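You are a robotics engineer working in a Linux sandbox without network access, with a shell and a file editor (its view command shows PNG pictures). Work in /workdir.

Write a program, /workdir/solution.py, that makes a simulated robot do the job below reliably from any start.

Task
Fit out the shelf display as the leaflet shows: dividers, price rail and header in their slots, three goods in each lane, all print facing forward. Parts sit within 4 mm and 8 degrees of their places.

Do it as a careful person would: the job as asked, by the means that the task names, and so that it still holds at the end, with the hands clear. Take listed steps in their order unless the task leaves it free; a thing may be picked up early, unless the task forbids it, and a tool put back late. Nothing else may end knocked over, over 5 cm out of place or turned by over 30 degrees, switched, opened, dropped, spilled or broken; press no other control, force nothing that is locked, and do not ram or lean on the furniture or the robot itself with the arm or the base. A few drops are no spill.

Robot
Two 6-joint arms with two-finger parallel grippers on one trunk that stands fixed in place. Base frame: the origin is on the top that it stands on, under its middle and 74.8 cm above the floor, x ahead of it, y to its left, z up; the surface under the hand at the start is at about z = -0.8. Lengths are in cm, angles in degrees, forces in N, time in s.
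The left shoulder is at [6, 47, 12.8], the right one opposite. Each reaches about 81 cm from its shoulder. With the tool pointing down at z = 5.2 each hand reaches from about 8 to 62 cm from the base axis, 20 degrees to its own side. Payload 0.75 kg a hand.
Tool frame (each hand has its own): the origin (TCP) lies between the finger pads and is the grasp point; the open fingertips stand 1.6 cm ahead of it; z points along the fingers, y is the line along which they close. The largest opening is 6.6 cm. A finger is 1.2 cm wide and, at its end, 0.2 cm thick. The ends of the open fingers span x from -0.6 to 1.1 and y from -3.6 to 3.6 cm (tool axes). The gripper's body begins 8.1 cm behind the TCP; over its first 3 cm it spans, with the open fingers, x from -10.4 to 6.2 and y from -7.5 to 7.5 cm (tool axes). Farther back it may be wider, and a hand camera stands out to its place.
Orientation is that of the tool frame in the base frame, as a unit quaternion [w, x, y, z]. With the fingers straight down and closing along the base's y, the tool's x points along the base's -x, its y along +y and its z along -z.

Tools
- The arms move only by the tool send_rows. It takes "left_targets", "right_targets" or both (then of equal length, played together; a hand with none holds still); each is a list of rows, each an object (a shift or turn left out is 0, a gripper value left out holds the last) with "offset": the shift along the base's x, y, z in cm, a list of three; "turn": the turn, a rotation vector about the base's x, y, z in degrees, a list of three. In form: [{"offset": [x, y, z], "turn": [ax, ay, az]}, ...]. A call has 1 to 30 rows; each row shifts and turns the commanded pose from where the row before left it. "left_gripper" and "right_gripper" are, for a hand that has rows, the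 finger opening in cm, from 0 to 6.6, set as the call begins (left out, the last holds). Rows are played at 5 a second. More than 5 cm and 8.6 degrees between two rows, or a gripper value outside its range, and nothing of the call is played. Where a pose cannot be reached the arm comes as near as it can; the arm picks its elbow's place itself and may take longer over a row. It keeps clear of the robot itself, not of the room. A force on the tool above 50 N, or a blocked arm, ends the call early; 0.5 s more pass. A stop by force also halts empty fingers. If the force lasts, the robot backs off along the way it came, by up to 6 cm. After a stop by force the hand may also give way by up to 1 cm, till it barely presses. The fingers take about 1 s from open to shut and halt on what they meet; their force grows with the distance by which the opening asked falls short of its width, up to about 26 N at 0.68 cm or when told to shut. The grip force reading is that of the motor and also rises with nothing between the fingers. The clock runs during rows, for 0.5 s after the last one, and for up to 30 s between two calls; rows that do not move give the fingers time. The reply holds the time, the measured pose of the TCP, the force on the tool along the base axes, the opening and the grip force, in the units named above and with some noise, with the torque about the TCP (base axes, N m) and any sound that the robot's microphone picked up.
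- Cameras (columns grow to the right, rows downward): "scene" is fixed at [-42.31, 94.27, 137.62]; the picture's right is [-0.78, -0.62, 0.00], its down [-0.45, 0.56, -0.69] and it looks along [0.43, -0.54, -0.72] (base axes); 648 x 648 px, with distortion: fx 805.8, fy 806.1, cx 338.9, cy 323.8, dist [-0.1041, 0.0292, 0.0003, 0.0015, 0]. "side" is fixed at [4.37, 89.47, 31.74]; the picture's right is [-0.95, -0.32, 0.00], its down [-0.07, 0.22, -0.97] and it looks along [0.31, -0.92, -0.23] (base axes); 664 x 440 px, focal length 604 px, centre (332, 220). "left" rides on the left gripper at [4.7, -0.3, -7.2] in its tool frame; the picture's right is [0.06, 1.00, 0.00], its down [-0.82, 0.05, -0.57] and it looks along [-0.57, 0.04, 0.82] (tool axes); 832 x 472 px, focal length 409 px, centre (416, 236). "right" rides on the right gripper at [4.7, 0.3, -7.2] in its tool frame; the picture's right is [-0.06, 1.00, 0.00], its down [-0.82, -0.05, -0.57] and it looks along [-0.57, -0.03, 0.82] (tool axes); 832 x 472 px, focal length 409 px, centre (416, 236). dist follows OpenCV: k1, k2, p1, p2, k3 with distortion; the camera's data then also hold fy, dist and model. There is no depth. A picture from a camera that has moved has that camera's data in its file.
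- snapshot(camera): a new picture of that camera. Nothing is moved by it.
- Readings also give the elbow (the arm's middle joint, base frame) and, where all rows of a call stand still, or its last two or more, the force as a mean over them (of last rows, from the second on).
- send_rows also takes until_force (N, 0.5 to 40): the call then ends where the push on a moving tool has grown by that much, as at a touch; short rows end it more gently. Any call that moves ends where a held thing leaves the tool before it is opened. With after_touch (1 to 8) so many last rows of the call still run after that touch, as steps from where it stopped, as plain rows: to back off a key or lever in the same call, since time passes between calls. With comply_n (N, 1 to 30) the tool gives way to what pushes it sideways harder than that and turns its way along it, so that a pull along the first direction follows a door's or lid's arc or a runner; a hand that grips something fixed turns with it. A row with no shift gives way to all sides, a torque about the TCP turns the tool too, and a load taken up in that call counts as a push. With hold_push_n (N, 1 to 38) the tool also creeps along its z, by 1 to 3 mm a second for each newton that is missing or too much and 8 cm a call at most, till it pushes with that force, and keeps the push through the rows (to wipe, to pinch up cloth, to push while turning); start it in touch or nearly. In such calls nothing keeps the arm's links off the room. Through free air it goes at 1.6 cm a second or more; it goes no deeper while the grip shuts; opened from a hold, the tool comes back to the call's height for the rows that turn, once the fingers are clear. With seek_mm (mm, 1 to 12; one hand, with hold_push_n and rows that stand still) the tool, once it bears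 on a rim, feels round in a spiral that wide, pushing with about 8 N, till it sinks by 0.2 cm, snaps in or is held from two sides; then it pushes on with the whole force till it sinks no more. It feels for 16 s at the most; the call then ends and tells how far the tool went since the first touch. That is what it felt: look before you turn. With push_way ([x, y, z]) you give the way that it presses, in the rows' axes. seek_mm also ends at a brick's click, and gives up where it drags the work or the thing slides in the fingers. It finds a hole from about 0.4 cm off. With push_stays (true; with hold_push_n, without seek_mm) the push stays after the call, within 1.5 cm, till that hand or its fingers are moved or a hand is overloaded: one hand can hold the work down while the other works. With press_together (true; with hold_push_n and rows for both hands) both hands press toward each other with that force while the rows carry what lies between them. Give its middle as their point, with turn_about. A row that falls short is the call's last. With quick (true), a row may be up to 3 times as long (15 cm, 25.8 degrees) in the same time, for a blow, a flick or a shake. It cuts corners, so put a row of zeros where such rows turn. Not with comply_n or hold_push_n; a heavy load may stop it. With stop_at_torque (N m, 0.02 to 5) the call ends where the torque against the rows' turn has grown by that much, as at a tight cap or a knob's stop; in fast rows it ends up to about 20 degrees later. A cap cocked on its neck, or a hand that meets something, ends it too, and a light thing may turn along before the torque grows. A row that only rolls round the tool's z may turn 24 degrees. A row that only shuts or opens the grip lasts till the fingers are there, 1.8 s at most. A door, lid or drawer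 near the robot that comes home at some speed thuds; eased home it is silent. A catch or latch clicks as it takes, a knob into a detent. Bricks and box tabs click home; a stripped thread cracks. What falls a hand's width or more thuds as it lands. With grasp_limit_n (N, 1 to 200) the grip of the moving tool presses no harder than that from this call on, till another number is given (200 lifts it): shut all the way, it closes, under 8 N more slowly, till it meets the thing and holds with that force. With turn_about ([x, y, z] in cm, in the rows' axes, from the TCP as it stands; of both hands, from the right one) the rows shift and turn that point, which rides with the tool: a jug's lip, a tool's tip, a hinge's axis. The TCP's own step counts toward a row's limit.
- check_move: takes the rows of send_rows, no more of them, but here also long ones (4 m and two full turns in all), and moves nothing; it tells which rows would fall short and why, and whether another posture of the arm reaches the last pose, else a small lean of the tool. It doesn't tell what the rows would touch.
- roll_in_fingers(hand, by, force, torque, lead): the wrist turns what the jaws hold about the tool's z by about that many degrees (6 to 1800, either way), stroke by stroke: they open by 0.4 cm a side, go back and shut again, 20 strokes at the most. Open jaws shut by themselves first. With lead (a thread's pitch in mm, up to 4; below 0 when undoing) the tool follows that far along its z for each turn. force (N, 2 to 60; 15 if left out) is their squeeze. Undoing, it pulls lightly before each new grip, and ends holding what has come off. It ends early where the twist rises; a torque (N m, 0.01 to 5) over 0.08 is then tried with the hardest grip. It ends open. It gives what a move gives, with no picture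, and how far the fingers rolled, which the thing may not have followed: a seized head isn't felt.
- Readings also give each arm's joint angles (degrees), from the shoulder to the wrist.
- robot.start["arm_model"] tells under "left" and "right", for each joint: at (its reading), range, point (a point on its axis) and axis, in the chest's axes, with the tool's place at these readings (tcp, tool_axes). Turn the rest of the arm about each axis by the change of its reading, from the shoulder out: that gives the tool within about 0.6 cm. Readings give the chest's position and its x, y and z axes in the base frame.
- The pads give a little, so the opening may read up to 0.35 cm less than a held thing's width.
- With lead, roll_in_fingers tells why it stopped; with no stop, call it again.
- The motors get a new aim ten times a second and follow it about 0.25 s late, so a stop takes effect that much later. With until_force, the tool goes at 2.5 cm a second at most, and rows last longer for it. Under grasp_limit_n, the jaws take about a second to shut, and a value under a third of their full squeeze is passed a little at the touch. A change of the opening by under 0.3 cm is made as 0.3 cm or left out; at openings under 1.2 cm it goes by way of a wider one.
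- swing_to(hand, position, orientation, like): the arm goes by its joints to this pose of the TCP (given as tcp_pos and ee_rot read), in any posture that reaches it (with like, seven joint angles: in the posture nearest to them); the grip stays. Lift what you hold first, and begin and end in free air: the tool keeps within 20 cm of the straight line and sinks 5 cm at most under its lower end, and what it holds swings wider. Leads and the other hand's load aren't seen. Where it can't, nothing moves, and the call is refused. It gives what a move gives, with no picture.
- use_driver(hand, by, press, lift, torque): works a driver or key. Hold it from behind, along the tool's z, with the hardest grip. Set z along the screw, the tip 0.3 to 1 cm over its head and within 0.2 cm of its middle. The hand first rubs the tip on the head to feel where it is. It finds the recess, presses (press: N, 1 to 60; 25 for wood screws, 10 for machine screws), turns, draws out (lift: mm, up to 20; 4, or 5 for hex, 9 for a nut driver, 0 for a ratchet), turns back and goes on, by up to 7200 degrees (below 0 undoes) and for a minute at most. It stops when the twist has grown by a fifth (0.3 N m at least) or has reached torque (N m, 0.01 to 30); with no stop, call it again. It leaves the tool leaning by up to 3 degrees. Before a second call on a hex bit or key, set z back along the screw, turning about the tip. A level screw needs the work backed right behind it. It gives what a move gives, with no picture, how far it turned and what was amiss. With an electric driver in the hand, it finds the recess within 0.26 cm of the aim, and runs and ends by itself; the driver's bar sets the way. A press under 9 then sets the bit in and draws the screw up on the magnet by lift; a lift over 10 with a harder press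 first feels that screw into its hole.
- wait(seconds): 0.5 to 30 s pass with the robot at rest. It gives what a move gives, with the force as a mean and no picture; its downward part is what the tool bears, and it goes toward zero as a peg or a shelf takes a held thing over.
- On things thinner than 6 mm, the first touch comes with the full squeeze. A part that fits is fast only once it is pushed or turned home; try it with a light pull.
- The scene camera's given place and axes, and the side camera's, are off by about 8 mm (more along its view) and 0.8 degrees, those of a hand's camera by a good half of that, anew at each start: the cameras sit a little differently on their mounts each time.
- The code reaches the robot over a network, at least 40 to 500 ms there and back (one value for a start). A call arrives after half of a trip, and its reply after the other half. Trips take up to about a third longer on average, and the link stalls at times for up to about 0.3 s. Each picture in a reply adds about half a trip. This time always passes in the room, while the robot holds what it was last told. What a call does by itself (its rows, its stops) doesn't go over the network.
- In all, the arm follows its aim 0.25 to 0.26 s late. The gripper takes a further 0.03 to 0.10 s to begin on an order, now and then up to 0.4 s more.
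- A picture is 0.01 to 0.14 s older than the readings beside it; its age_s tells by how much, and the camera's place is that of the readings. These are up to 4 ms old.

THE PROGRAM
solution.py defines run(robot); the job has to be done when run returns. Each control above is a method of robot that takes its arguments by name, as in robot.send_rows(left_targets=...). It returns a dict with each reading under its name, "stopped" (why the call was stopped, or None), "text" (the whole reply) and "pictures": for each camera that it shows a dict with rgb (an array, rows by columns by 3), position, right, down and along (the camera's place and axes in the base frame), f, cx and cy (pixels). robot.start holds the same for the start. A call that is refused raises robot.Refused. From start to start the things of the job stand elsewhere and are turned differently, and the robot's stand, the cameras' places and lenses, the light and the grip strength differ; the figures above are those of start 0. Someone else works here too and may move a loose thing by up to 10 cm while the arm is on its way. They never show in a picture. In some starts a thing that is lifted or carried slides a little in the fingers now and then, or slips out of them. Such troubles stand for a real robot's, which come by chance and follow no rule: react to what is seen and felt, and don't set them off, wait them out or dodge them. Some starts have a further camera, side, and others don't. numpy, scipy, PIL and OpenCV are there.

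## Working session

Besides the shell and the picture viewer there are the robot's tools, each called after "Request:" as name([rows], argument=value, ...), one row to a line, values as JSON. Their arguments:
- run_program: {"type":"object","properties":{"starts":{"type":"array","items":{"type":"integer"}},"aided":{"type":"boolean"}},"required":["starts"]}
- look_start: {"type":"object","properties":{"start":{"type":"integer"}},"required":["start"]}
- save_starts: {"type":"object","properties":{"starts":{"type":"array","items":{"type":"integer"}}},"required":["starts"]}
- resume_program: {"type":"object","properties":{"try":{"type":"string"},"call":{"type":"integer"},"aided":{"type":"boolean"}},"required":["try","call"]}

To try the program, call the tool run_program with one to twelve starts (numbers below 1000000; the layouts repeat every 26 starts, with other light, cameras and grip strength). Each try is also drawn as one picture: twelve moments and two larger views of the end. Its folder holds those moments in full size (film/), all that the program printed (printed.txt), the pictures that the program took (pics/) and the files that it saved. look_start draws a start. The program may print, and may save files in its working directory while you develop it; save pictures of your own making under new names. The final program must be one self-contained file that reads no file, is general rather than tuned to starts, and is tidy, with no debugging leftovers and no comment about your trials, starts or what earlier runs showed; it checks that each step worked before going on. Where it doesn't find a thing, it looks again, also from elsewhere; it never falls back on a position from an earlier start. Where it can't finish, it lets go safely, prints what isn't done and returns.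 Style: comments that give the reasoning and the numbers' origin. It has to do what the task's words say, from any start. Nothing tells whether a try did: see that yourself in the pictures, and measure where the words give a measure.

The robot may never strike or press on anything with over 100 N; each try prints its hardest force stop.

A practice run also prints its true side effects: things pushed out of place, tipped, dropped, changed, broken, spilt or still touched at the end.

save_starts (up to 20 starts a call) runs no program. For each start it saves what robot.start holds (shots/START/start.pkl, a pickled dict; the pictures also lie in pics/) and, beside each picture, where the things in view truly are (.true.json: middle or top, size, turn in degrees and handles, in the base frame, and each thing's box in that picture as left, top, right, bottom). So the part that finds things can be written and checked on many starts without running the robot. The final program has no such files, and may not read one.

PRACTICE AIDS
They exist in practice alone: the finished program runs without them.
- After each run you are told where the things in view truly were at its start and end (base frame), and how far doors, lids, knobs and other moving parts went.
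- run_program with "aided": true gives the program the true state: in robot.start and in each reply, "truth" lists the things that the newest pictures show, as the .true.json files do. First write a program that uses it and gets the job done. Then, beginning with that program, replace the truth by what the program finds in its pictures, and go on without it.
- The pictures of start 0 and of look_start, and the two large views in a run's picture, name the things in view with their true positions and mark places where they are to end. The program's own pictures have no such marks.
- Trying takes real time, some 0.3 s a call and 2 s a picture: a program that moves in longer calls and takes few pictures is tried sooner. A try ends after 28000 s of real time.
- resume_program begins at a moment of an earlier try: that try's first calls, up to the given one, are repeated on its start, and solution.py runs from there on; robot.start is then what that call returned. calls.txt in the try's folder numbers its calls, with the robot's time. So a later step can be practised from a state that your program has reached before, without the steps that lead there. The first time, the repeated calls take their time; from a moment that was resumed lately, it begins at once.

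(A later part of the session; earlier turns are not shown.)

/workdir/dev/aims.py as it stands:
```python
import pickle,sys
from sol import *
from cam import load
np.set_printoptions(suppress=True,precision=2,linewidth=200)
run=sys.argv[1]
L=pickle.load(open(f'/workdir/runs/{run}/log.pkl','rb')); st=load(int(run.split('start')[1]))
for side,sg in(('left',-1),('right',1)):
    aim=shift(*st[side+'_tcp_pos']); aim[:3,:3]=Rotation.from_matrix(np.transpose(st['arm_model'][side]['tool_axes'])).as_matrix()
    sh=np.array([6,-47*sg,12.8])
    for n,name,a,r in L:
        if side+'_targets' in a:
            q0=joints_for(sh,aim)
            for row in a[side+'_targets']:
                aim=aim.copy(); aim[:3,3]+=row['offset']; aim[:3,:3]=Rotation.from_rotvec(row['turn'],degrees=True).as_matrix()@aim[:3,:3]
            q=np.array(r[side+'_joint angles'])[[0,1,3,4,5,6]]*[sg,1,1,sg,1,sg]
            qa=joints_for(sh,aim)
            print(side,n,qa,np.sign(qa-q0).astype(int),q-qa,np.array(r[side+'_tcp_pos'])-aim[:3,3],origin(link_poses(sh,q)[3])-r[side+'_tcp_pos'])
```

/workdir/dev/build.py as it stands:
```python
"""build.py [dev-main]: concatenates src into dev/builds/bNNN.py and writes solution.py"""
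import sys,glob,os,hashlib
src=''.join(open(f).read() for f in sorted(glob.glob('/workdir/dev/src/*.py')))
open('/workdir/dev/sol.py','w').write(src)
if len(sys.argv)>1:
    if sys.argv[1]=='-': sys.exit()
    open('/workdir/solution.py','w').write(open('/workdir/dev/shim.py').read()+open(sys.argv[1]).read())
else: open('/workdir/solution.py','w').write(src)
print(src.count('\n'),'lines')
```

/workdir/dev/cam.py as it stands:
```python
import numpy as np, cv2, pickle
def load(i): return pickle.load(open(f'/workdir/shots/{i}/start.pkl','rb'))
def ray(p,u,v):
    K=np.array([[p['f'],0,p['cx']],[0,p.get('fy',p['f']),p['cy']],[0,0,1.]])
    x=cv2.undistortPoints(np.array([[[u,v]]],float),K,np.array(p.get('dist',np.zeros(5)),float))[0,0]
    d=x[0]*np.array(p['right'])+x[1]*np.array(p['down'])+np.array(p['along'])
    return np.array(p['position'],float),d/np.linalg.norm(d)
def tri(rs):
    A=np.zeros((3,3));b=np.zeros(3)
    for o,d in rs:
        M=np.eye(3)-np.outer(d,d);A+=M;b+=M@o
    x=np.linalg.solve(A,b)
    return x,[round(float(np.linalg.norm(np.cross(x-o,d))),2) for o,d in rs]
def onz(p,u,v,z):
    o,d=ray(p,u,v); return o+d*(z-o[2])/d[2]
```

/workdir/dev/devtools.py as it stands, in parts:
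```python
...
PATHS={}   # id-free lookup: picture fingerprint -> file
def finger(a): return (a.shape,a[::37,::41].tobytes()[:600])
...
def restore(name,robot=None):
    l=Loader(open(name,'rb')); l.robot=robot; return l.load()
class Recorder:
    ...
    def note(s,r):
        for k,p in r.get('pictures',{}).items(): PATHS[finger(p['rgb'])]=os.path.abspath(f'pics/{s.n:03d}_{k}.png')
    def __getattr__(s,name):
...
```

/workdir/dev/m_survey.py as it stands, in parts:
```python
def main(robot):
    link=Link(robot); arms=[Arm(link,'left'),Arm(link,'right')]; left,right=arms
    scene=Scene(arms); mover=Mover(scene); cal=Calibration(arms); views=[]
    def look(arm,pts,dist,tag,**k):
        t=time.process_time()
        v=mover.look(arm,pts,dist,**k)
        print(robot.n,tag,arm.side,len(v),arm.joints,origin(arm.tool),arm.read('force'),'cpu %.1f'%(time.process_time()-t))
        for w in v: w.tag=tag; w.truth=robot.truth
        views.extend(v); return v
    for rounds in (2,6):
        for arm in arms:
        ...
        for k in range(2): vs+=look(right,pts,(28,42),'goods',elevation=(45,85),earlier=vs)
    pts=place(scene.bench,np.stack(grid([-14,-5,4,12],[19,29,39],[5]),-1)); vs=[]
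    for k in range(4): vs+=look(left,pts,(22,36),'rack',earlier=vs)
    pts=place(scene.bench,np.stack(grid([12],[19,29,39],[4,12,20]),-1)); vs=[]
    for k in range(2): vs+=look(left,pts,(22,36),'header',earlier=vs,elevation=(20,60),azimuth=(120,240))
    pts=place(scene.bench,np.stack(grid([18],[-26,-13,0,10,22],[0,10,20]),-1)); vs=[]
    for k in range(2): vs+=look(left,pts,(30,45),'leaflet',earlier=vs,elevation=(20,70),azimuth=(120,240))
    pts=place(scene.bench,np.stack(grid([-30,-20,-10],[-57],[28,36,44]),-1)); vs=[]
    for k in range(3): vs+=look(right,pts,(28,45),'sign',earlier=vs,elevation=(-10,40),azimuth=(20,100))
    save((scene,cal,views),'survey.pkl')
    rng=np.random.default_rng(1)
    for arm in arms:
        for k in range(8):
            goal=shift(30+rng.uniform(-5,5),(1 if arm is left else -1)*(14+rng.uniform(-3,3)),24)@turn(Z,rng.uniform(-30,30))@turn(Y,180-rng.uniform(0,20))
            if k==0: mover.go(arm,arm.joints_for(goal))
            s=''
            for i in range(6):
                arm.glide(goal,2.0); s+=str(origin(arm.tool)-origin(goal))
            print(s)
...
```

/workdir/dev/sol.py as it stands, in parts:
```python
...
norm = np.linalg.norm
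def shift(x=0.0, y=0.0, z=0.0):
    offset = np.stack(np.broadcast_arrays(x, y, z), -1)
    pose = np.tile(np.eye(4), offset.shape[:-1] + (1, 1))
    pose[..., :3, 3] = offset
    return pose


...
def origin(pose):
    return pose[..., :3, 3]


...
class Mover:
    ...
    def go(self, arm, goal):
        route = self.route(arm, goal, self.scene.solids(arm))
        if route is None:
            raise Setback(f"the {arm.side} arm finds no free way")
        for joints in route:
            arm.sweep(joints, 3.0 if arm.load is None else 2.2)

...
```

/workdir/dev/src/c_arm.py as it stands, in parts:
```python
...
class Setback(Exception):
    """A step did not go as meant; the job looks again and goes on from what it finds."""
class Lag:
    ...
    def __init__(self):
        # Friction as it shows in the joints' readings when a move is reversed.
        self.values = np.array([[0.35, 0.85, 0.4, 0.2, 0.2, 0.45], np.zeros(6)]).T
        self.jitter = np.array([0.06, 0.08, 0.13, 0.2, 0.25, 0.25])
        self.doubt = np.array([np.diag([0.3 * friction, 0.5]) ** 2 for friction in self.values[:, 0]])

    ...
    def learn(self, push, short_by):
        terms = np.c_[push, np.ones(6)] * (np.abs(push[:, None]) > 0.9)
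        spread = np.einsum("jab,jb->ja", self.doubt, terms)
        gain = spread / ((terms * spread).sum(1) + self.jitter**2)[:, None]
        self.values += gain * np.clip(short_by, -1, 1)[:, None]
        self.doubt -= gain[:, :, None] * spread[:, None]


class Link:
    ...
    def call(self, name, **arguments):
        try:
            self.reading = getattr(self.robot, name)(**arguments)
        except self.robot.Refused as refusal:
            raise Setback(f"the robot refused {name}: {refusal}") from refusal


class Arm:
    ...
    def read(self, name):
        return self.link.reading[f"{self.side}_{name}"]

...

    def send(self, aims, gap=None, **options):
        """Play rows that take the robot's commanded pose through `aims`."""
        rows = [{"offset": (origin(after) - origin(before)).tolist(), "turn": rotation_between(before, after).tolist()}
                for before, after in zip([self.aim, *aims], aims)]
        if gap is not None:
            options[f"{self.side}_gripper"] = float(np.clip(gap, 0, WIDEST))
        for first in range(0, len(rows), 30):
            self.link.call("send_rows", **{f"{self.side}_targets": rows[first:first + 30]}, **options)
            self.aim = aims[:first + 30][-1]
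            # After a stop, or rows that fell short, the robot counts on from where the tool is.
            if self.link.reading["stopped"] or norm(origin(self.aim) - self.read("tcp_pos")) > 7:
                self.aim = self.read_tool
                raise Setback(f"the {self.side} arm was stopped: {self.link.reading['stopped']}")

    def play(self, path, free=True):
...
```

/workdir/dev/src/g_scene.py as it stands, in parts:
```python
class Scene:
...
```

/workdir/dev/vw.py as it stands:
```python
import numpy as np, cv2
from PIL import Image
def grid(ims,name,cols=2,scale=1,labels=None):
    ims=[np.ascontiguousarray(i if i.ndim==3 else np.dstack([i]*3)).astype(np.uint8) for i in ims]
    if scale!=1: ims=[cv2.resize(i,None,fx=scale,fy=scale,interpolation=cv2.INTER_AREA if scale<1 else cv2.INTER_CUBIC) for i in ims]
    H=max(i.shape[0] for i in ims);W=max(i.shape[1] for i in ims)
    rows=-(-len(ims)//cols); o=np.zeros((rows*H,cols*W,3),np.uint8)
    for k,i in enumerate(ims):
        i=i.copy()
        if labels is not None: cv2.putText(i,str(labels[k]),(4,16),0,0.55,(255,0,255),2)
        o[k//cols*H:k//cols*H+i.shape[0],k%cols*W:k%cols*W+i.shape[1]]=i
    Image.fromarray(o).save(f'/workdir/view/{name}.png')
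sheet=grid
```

```bash
cd /workdir/dev && python - <<'EOF'
p='/workdir/dev/src/c_arm.py'; s=open(p).read()
s=s.replace('''            if self.link.reading["stopped"] or norm(origin(self.aim) - self.read("tcp_pos")) > 7:
                self.aim = self.read_tool
                raise Setback(f"the {self.side} arm was stopped: {self.link.reading['stopped']}")
''','''            if self.link.reading["stopped"] or "as far as the arm can" in self.link.reading["text"]:
                self.aim = self.read_tool
                raise Setback(f"the {self.side} arm stopped: {self.link.reading['stopped'] or 'out of reach'}")
''')
s=s.replace('''    def send(self, aims''','''    def reset_aim(self):
        """Rows count from the commanded pose, which no reading gives; an absolute move makes it known."""
        self.aim = shift(z=0.5) @ self.read_tool
        orientation = np.roll(Rotation.from_matrix(self.aim[:3, :3]).as_quat(), 1)
        self.link.call("swing_to", hand=self.side, position=origin(self.aim).tolist(),
                       orientation=orientation.tolist(), like=self.read("joint angles"))

    def send(self, aims''')
open(p,'w').write(s)
p='m_survey.py'; s=open(p).read()
s=s.replace("    scene=Scene(arms)","    for a in arms: a.reset_aim(); print(link.reading['text'])\n    scene=Scene(arms)")
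open(p,'w').write(s)
p='aims.py'; s=open(p).read()
s=s.replace("        if side+'_targets' in a:","        if name=='swing_to' and a['hand']==side:\n            aim=shift(*a['position']); aim[:3,:3]=Rotation.from_quat(np.roll(a['orientation'],-1)).as_matrix()\n        if side+'_targets' in a:")
open(p,'w').write(s)
EOF
python build.py m_survey.py
```

```text
874 lines
```

Request:
run_program(starts=[0], aided=true)

```text
start 0: the program ran to its end; ended at 464 s after 196 calls; force stops 0; side effects: none; picture: runs/011_start0/film.png
truly, at the start (base frame, cm): shelf divider middle [27.4, 35.6, 2.8], turned 2.0 degrees; shelf divider middle [27.6, 31.5, 2.8], turned 2.0 degrees; shelf divider middle [27.8, 27.5, 2.8], turned 2.0 degrees; shelf divider middle [27.9, 23.4, 2.8], turned 2.0 degrees; price rail middle [40.2, 30.0, 1.7], turned -88.0 degrees; header board middle [45.1, 30.2, 10.0], turned -88.0 degrees; dish soap bottle middle [27.2, -20.2, 6.4], turned -115.0 degrees; dish soap bottle middle [32.2, -32.2, 6.4], turned 24.0 degrees; dish soap bottle middle [43.3, -13.8, 6.4], turned 9.0 degrees; scouring powder can middle [43.0, -21.8, 5.3], turned -60.0 degrees; scouring powder can middle [43.3, -29.5, 5.3], turned -99.0 degrees; scouring powder can middle [22.7, -10.4, 5.3], turned -38.0 degrees; soap pad box middle [17.2, -26.7, 4.3], turned 131.0 degrees; soap pad box middle [16.7, 4.7, 4.3], turned -42.0 degrees; soap pad box middle [55.8, -31.1, 4.3], turned 20.0 degrees; leaflet middle [59.5, 1.6, 12.2], turned -90.0 degrees
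truly, at the end (base frame, cm): shelf divider middle [27.4, 35.6, 2.8], turned 2.0 degrees; shelf divider middle [27.6, 31.5, 2.8], turned 2.0 degrees; shelf divider middle [27.8, 27.5, 2.8], turned 2.0 degrees; shelf divider middle [27.9, 23.4, 2.8], turned 2.0 degrees; price rail middle [40.2, 30.0, 1.7], turned -88.0 degrees; header board middle [45.1, 30.2, 10.0], turned -88.0 degrees; dish soap bottle middle [27.2, -20.2, 6.4], turned -115.0 degrees; dish soap bottle middle [32.2, -32.2, 6.4], turned 24.0 degrees; dish soap bottle middle [43.3, -13.8, 6.4], turned 9.0 degrees; scouring powder can middle [43.0, -21.8, 5.3], turned -60.0 degrees; scouring powder can middle [43.3, -29.5, 5.3], turned -99.0 degrees; scouring powder can middle [22.7, -10.4, 5.3], turned -38.0 degrees; soap pad box middle [17.2, -26.7, 4.3], turned 131.0 degrees; soap pad box middle [16.7, 4.7, 4.3], turned -42.0 degrees; soap pad box middle [55.8, -31.1, 4.3], turned 20.0 degrees
```

```bash
cd /workdir/dev && grep -v "^left\|^right\|^chest\|    True" ../runs/011_start0/out.txt | cut -c1-150; python aims.py 011_start0 | cut -c1-140 | sed -n '1,12p;75,84p'
```

```text
t: 0.9
t: 1.9
4 cal left 1 [-44.11   2.65  84.76 -29.61  79.07 -48.7 ] [29.31 10.91 26.99] [3.5, -3.7, 1.5] cpu 0.1
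6 cal left 1 [-77.4   14.66  62.48  -2.02  94.38 -71.61] [15.25  2.4  27.26] [-2.3, 5.9, -3.4] cpu 0.1
[35.22  1.86  1.09  3.93  1.02] [ 0.01  0.22 -0.37  4.58  1.39  4.67 -0.05 -0.63  0.11 -0.16  0.34  0.29]
9 cal right 1 [ 68.54  14.5   59.96  10.47  82.75 108.56] [20.88  0.69 30.29] [0.7, 0.2, -1.3] cpu 0.1
11 cal right 1 [ 17.39  23.22  73.75  54.95  80.99 118.81] [ 47.75 -17.    22.76] [1.0, 0.0, 1.9] cpu 0.1
[34.31  1.09  0.73  2.62  1.02] [-0.91  0.45 -1.45  2.73  1.72 -2.13  0.66  0.02  0.44 -0.14 -0.7   0.43]
15 cal left 1 [ -41.43   24.12   50.73  -20.23   80.95 -151.6 ] [42.36  5.81 28.54] [-4.2, 3.9, -2.7] cpu 0.1
17 cal left 1 [ -64.01   20.45   67.84    1.72   63.94 -154.16] [30.74 -2.52 22.07] [3.2, -5.3, 2.3] cpu 0.1
20 cal left 1 [-37.81  -0.62 101.53 -21.22  51.07 148.81] [37.84 15.17 20.59] [2.2, -2.7, 1.6] cpu 0.1
23 cal left 1 [-25.49  39.81  30.48 -34.29 104.02 150.73] [49.03 14.4  25.45] [-7.4, 2.5, -3.8] cpu 0.1
[34.22  1.13  0.76  2.73  1.02] [-1.3   0.51 -0.28  4.77  1.31  4.2   0.06 -0.61  0.11 -0.01 -0.31  0.35]
27 cal right 1 [ 45.24  19.24  52.71  25.47  80.07 145.28] [37.17 -3.54 32.65] [-4.6, -4.4, -2.9] cpu 0.1
30 cal right 1 [43.51 -3.6  81.11 17.95 95.38 -0.63] [ 27.61 -18.04  30.73] [2.4, 2.3, 2.2] cpu 0.1
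32 cal right 1 [ 29.87   9.4   69.48  20.53  99.72 -55.77] [ 37.64 -20.87  28.47] [-3.8, -2.3, -2.1] cpu 0.1
35 cal right 1 [ 61.2   25.06  53.59   3.54  75.9  141.5 ] [31.97  2.73 25.36] [-2.6, -6.0, -2.0] cpu 0.1
[34.11  1.1   0.84  2.64  1.02] [-0.79  0.05 -0.91  3.1   1.75 -1.97  0.55 -0.02  0.43 -0.42 -0.04  0.47]
[[ 0.32  0.7   0.74  0.25  0.28  0.35]
 [ 0.24 -0.68 -1.06 -0.3   0.29 -0.1 ]]
[[ 0.26  0.41  0.34  0.2   0.28  0.34]
 [-0.   -1.08 -0.32  0.23 -0.44  0.1 ]]
38 goods right 1 [ 29.67   3.66  76.74  47.09 111.11 125.28] [ 27.45 -19.07  33.66] [3.9, 2.0, 1.4] cpu 0.1
43 goods right 1 [ 146.99   -3.78   86.78  -47.78  109.51 -140.98] [-10.44 -19.7   33.42] [-2.4, 1.8, 1.3] cpu 0.2
48 goods right 1 [ 66.72  10.24  78.21  12.77 100.73 -30.41] [ 17.03 -10.39  22.84] [0.0, 0.5, 1.2] cpu 0.3
51 goods right 1 [ 75.16  24.9   33.75  18.38  97.32 157.2 ] [13.09  4.15 35.73] [1.6, 4.5, 3.7] cpu 0.1
53 goods right 1 [ 62.     2.13  59.89  11.24  98.96 137.63] [21.33 -9.97 38.09] [1.8, 4.2, 4.0] cpu 0.1
55 goods right 1 [ -0.82  18.4   74.17  60.8  114.13  93.81] [ 42.76 -31.62  29.53] [0.8, 0.3, 2.7] cpu 0.1
57 goods right 1 [  7.51 -15.34  80.87  27.98 118.81  99.42] [ 27.48 -35.89  37.68] [3.2, 0.0, 2.9] cpu 0.1
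59 goods right 1 [ 45.48   6.78  76.63  -4.5  111.06 130.1 ] [ 31.06 -23.6   26.05] [-3.7, -4.2, -2.3] cpu 0.1
61 goods right 1 [ 22.48  17.57  56.1   30.81  93.63 119.61] [ 45.64 -19.55  31.26] [-5.5, -1.6, -2.9] cpu 0.1
63 goods right 1 [ 47.5    4.33  56.61   1.71  98.31 133.17] [ 33.6  -16.01  38.17] [3.0, 3.1, 2.5] cpu 0.1
65 goods right 1 [ 11.6   19.67  50.59  16.06 113.15 106.69] [ 46.62 -33.47  29.92] [-5.6, -0.6, -2.9] cpu 0.1
68 goods right 1 [  6.82 -16.71  80.66 -22.63 107.69 -83.16] [ 32.98 -51.15  37.97] [2.6, 0.1, 2.2] cpu 0.1
70 goods right 1 [ 59.51   2.02  82.33 -42.8  103.27 -26.83] [ 34.48 -24.65  30.88] [0.0, 0.8, 1.1] cpu 0.1
72 goods right 1 [   6.09   24.6    39.24    5.71   96.66 -113.03] [ 56.95 -39.57  32.09] [-7.0, 0.2, -5.3] cpu 0.1
74 goods right 1 [ 12.34  11.86  56.99 -25.13 109.16 -77.63] [ 46.81 -46.28  33.47] [4.3, 0.2, 1.6] cpu 0.1
77 goods right 1 [ 39.3   19.19  53.78 -20.84  98.47 112.63] [ 46.64 -22.82  29.45] [-2.3, -1.8, -1.3] cpu 0.1
79 rack left 1 [ -7.77  -6.85  90.45 -24.41 119.7  -21.64] [28.89 36.64 29.84] [2.6, -1.4, 1.6] cpu 0.1
81 rack left 1 [ 43.74   5.91 125.13 -55.51 106.13 -18.18] [31.62 49.63 17.78] [1.2, 0.4, -0.1] cpu 0.1
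84 rack left 1 [   6.66   24.21   68.05  -48.23  109.23 -101.83] [48.   37.75 24.25] [6.1, 0.9, 1.5] cpu 0.1
87 rack left 1 [ -54.04   23.62   56.46    2.28  119.14 -109.15] [30.32 14.66 24.23] [3.5, -3.0, 0.4] cpu 0.1
89 header left 1 [ -46.66    5.32   64.9     8.69   96.46 -130.14] [36.64 18.9  33.05] [2.0, -2.8, 3.2] cpu 0.1
91 header left 1 [ 20.8   -5.37  87.12 -48.91 108.43 -39.47] [37.57 43.72 34.3 ] [2.5, -0.1, 1.4] cpu 0.1
93 leaflet left 1 [-27.8   -9.3   93.43 -43.04  66.21 -66.34] [35.79 17.2  33.98] [3.8, -2.0, 0.7] cpu 0.1
95 leaflet left 1 [ -10.32  -20.27  151.04 -115.62   60.38    7.02] [33.   26.17 22.65] [3.2, 0.0, -0.9] cpu 0.1
95 sign right 0 [ 39.33  19.19  53.79 -20.85  98.49 112.67] [ 46.62 -22.8   29.45] [-1.9, -0.9, -0.8] cpu 0.0
95 sign right 0 [ 39.33  19.19  53.79 -20.85  98.49 112.67] [ 46.62 -22.8   29.45] [-1.9, -0.9, -0.8] cpu 0.0
95 sign right 0 [ 39.33  19.19  53.79 -20.85  98.49 112.67] [ 46.62 -22.8   29.45] [-1.9, -0.9, -0.8] cpu 0.0
[ 0.   -0.05 -0.04][-0.01 -0.01  0.06][-0.07 -0.06  0.01][-0.08 -0.   -0.01][ 0.02 -0.04  0.04][ 0.02 -0.04  0.04]
[-0.06 -0.1  -0.15][ 0.03 -0.13 -0.02][ 0.04 -0.14 -0.03][ 0.05  0.03 -0.01][ 0.07 -0.1  -0.02][ 0.05 -0.05 -0.02]
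[0.   0.14 0.03][ 0.03 -0.03  0.  ][ 0.05 -0.03  0.  ][ 0.05 -0.03  0.  ][ 0.05 -0.03  0.  ][ 0.06 -0.03  0.  ]
[ 0.02  0.   -0.  ][-0.02  0.06 -0.11][-0.  0.  0.][-0.01  0.02  0.  ][-0.01  0.01  0.  ][-0.03  0.06  0.  ]
[ 0.03 -0.04 -0.05][ 0.01 -0.02  0.11][ 0.04 -0.02  0.1 ][ 0.02  0.11 -0.05][ 0.05  0.12 -0.04][-0.    0.05 -0.05]
[ 0.02  0.03 -0.07][-0.03  0.04  0.  ][-0.02 -0.01 -0.06][-0.04  0.08 -0.09][-0.03 -0.01 -0.1 ][-0.05  0.02  0.07]
[ 0.08 -0.01  0.14][ 0.    0.   -0.11][-0.05  0.02 -0.05][ 0.01  0.06 -0.02][ 0.01  0.07 -0.01][-0.03  0.01 -0.02]
[-0.07  0.02  0.1 ][-0.05  0.06  0.02][-0.01 -0.   -0.11][-0.02  0.03 -0.06][-0.01 -0.06 -0.06][ 0.03 -0.09 -0.06]
[[ 0.28  0.52  0.36  0.05  0.03  0.36]
 [ 0.08 -0.89 -0.6   0.05  0.01  0.03]]
[-0.02 -0.08 -0.02][ 0.   -0.04 -0.03][ 0.   -0.01 -0.06][-0.03 -0.03 -0.05][-0.1  -0.06 -0.06][-0.   -0.08 -0.09]
[-0.08 -0.12 -0.1 ][0.03 0.07 0.02][-0.01 -0.01 -0.04][-0.01 -0.01  0.06][-0.    0.03  0.03][ 0.02 -0.04  0.05]
[ 0.28 -0.07 -0.03][ 0.02  0.03 -0.02][-0.02 -0.02 -0.02][-0.04 -0.06 -0.04][-0.06  0.12 -0.04][-0.03 -0.07  0.04]
[-0.03  0.02 -0.02][-0.06  0.07 -0.03][-0.05  0.08  0.02][-0.14 -0.03 -0.04][-0.1  -0.01  0.01][-0.08  0.03  0.04]
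[ 0.09 -0.16  0.25][-0.05 -0.1  -0.09][-0.03 -0.02 -0.17][-0.11 -0.02 -0.  ][-0.11 -0.01 -0.05][-0.11 -0.01 -0.05]
[-0.2   0.05  0.01][-0.05 -0.    0.02][-0.04  0.03 -0.06][-0.02 -0.02 -0.01][-0.02 -0.02 -0.01][-0.03  0.01 -0.01]
[ 0.04  0.13 -0.04][ 0.   -0.05 -0.02][ 0.02 -0.03 -0.03][-0.01 -0.03 -0.04][-0.04 -0.05 -0.01][-0.01 -0.01 -0.  ]
[ 0.04 -0.14  0.  ][ 0.01 -0.02  0.01][ 0.01 -0.02  0.01][ 0.01 -0.02  0.01][ 0.01 -0.02  0.01][ 0.01 -0.02  0.01]
[[ 0.26  0.59  0.56  0.22  0.24  0.16]
 [ 0.02 -1.05 -0.07 -0.08 -0.45 -0.03]]
calls 196 t 463.5 real 214 cpu 6
left 3 [-43.78   1.24  84.48 -29.86  79.04 -48.42] [ 1 -1  1 -1 -1  1] [-0.32  1.36  0.32  0.16  0.06 -0.18] [ 0.05 -0.28 -1.24] [-0.04  0.0
left 5 [-77.65  14.45  61.14  -1.85  94.65 -71.86] [-1  1 -1  1  1 -1] [ 0.25  0.15  1.36 -0.25 -0.35  0.26] [ 0.11  0.17 -0.9 ] [-0.03 -0.0
left 7 [-9.63  3.15 64.92 -4.83 98.9  -4.25] [ 1 -1  1 -1  1  1] [-0.17  1.55  0.08 -0.07  0.1  -0.25] [ 0.53 -0.21 -1.16] [-0.05 -0.02  0.0
left 14 [ -40.42   22.73   50.72  -25.34   79.09 -156.66] [-1  1 -1 -1 -1 -1] [0.32 0.47 0.88 0.34 0.21 0.56] [ 0.25  0.28 -1.14] [0.02 0.02
left 16 [ -63.17   17.66   68.38   -2.52   62.34 -159.08] [-1 -1  1  1 -1 -1] [ 0.47  1.94  0.22 -0.48  0.06  0.48] [ 0.39 -0.14 -2.04] [0.0
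left 18 [-48.17   6.43  86.89 -15.83  55.24   7.5 ] [ 1 -1  1 -1 -1  1] [-0.33  1.77  0.21  0.33  0.16 -0.6 ] [-0.04 -0.25 -1.7 ] [-0.   -0.
left 19 [-36.16  -2.86 102.17 -26.35  49.42 144.76] [ 1 -1  1 -1 -1  1] [-0.34  1.46  0.13  0.25  0.08 -0.36] [-0.04 -0.22 -1.24] [ 0.01 -0.
left 21 [-36.47  -3.66  96.47 -24.26  55.06 141.46] [-1 -1 -1  1  1 -1] [-0.03  1.46  1.13 -0.04 -0.16  0.64] [ 0.02 -0.   -1.89] [-0.02 -0.
left 22 [-24.01  39.07  28.88 -39.46 103.28 146.28] [ 1  1 -1 -1  1  1] [-0.19 -0.07  2.42  0.56 -0.78  0.02] [-0.01 -0.1  -1.17] [ 0.02  0.
left 24 [-11.15   9.15  58.53 -10.57  99.59  20.9 ] [ 1 -1  1  1 -1 -1] [-0.35  1.65  0.17 -0.03 -0.09  0.5 ] [ 0.48 -0.35 -1.31] [ 0.02 -0.
left 25 [-8.49  3.23 64.38 -4.71 98.93 -4.88] [ 1 -1  1  1 -1 -1] [-0.61  1.37  0.32  0.11  0.07  0.38] [ 0.38 -0.44 -1.14] [-0.03 -0.01 -0.
left 78 [ -5.9   -8.42  90.69 -29.51 118.57 -26.04] [ 1 -1  1 -1  1 -1] [-0.5   1.12  0.01  0.31 -0.17  0.34] [ 0.34 -0.16 -0.56] [-0.02 -0.
right 12 [10.94  3.   65.87 -0.85 97.92  5.5 ] [-1 -1 -1 -1  1 -1] [0.36 1.6  0.83 0.05 0.28 0.5 ] [ 0.26  0.34 -1.62] [ 0.02 -0.01  0.01]
right 13 [10.72  2.38 65.62 -2.77 98.5   1.61] [-1 -1 -1 -1  1 -1] [ 0.38  1.42  0.78 -0.03  0.1   0.49] [ 0.32  0.3  -1.45] [-0.01  0.02  0
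right 26 [ 46.35  18.34  53.29  23.09  77.81 147.59] [ 1  1 -1  1 -1  1] [-0.35  0.46  0.91 -0.29  0.49 -0.29] [ 0.23 -0.29 -1.14] [ 0.03 -0
right 28 [44.12 -5.04 82.25 15.3  93.34  3.  ] [-1 -1  1 -1  1 -1] [ 0.18  1.44 -0.15 -0.    0.16  0.4 ] [ 0.22  0.39 -0.79] [-0.01 -0.03 -0
right 29 [44.1  -5.3  82.57 15.22 93.51  1.32] [-1 -1  1 -1  1 -1] [ 0.2   1.3   0.03 -0.02  0.19  0.18] [ 0.14  0.33 -0.79] [-0.   -0.03 -0
right 31 [ 30.4    8.68  69.87  18.25  97.99 -53.99] [-1  1 -1  1  1 -1] [ 0.3   0.32  1.03 -0.55  0.11  0.39] [-0.19 -0.05 -0.82] [-0.01 -0
right 33 [ 57.65  21.65  56.85   3.33  76.92 115.07] [ 1  1 -1 -1 -1  1] [-0.25  0.55  0.85  0.17  0.38 -0.27] [ 0.03 -0.25 -1.2 ] [0.02 0. 
right 34 [ 62.24  23.89  54.6    0.83  73.37 144.1 ] [ 1  1 -1 -1 -1  1] [-0.24  0.71  0.5   0.07  0.73 -0.6 ] [ 0.12 -0.26 -1.16] [-0.02  0
right 36 [10.47  3.31 66.35 -3.07 98.06  1.65] [-1 -1  1 -1  1 -1] [ 0.23  1.49 -0.05 -0.03  0.24  0.05] [ 0.43  0.25 -1.06] [-0.01 -0.02  0
right 37 [ 30.69   2.37  77.48  44.52 109.46 127.62] [ 1 -1  1  1  1  1] [-0.29  1.23  0.22 -0.52 -0.16 -0.42] [ 0.57  0.05 -0.91] [ 0.03 -0
```

```bash
cd /workdir/dev && python - <<'EOF'
from sol import *
from devtools import *
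from vw import sheet
scene,cal,views=restore('/workdir/runs/011_start0/survey.pkl')
V=views[12:]
sheet([v.rgb for v in V],'a',4,0.58,labels=[f'{i+12} {v.tag}' for i,v in enumerate(V)])
EOF
```

```text
[ WARN:0@0.283] global loadsave.cpp:275 findDecoder imread_('/workdir/runs/011_start0/pics/006_left.png'): can't open/read file: check file path/integrity
Traceback (most recent call last):
  File "<stdin>", line 4, in <module>
  File "/workdir/dev/devtools.py", line 24, in restore
    l=Loader(open(name,'rb')); l.robot=robot; return l.load()
                                                     ~~~~~~^^
  File "/workdir/dev/devtools.py", line 19, in persistent_load
    a=np.ascontiguousarray(cv2.imread(p[1])[...,::-1]); PATHS[finger(a)]=p[1]; s.c[p[1]]=a
                           ~~~~~~~~~~~~~~~~^^^^^^^^^^
TypeError: 'NoneType' object is not subscriptable
```

View /workdir/view/a.png

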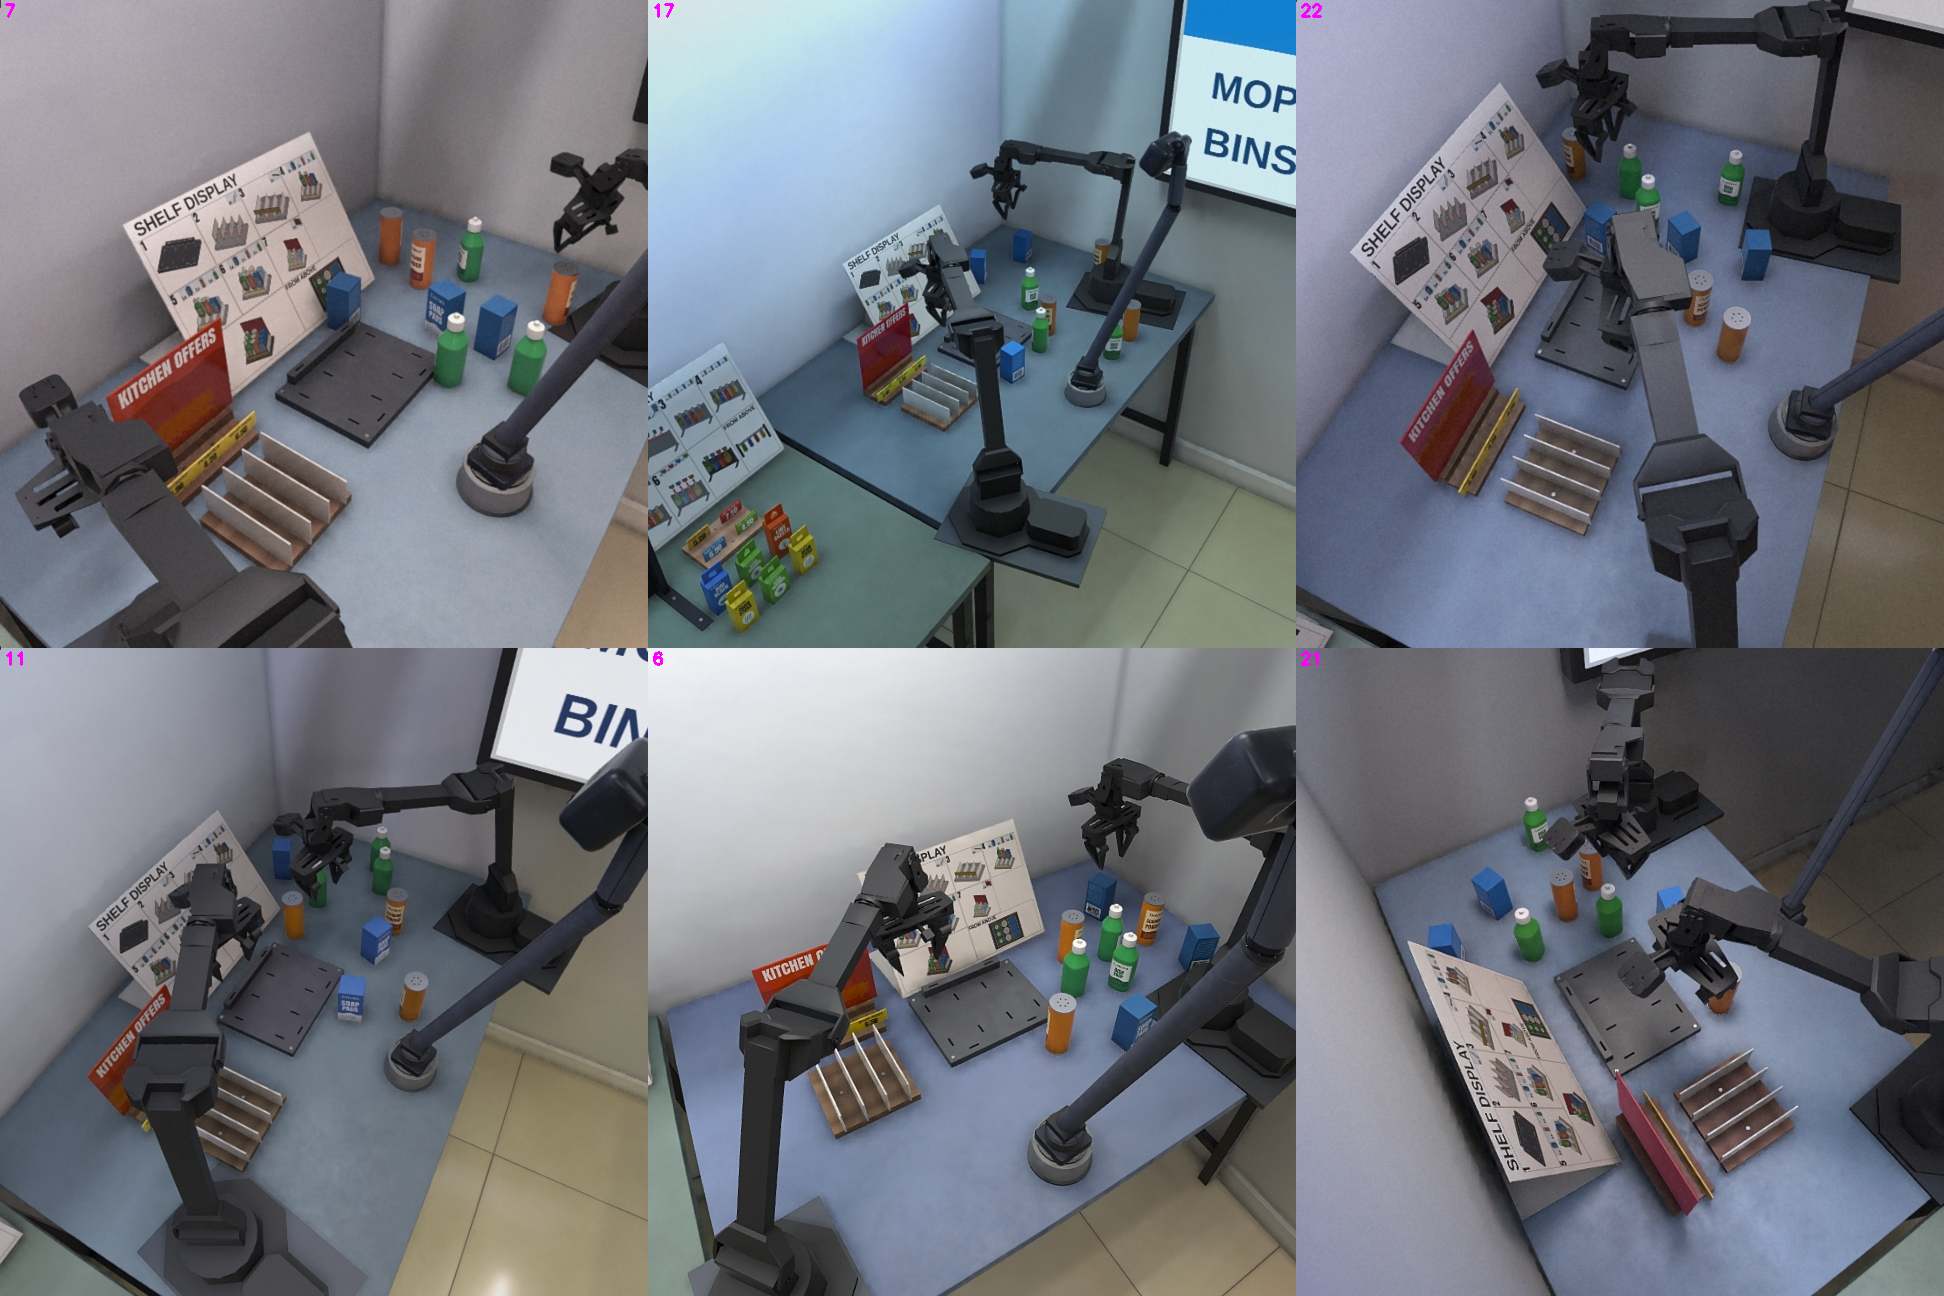

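```bash
cd /workdir && ls runs/011_start0/pics | grep png | tr '\n' ' '; head -12 runs/011_start0/calls.txt
```

```text
000_left.png 000_right.png 000_scene.png 000_side.png 004_left.png 007_left.png 011_right.png 014_right.png 020_left.png 022_left.png 027_left.png 031_left.png 037_right.png 041_right.png 044_right.png 048_right.png 053_right.png 061_right.png 067_right.png 071_right.png 073_right.png 076_right.png 078_right.png 080_right.png 083_right.png 085_right.png 087_right.png 091_right.png 093_right.png 096_right.png 098_right.png 102_right.png 104_left.png 106_left.png 110_left.png 114_left.png 116_left.png 118_left.png 121_left.png 123_left.png 1 0.9 s swing_to
2 1.9 s swing_to
3 4.9 s send_rows
4 5.1 s snapshot
5 8.3 s send_rows
6 8.6 s snapshot
7 14.1 s send_rows
8 17.6 s send_rows
9 17.9 s snapshot
10 22.9 s send_rows
11 23.1 s snapshot
12 30.3 s send_rows
```

```bash
cd /workdir/dev && python - <<'EOF'
p='devtools.py'; s=open(p).read()
s=s.replace("""        for k,p in r.get('pictures',{}).items(): PATHS[finger(p['rgb'])]=os.path.abspath(f'pics/{s.n:03d}_{k}.png')""","""        os.makedirs('own',exist_ok=True)
        for k,p in r.get('pictures',{}).items():
            f=PATHS[finger(p['rgb'])]=os.path.abspath(f'own/{s.n:03d}_{k}.png'); cv2.imwrite(f,p['rgb'][...,::-1])""")
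open(p,'w').write(s)
p='/workdir/dev/src/c_arm.py'; s=open(p).read()
s=s.replace('''        self.values = np.array([[0.35, 0.85, 0.4, 0.2, 0.2, 0.45], np.zeros(6)]).T
''','''        self.usual = np.array([0.3, 0.6, 0.45, 0.2, 0.2, 0.4])
        self.values = np.array([self.usual, [0, -0.9, -0.5, 0, 0, 0]]).T
''').replace('''        self.doubt -= gain[:, :, None] * spread[:, None]
''','''        self.values[:, 0] = np.clip(self.values[:, 0], 0.5 * self.usual, 3 * self.usual)
        self.doubt -= gain[:, :, None] * spread[:, None]
''')
open(p,'w').write(s)
p='m_survey.py'; s=open(p).read()
s=s[:s.index("    rng=np.random")]
s=s.replace("for k in range(3): vs+=look(right,pts,(28,45),'sign',earlier=vs,elevation=(-10,40),azimuth=(20,100))","mover.go(left,np.array([-10,5,65,0,100,0.]))\n    for k in range(3): vs+=look(right,pts,(28,65),'sign',earlier=vs,elevation=(-10,40),azimuth=(10,100))")
open(p,'w').write(s)
EOF
python build.py m_survey.py
```

```text
876 lines
```

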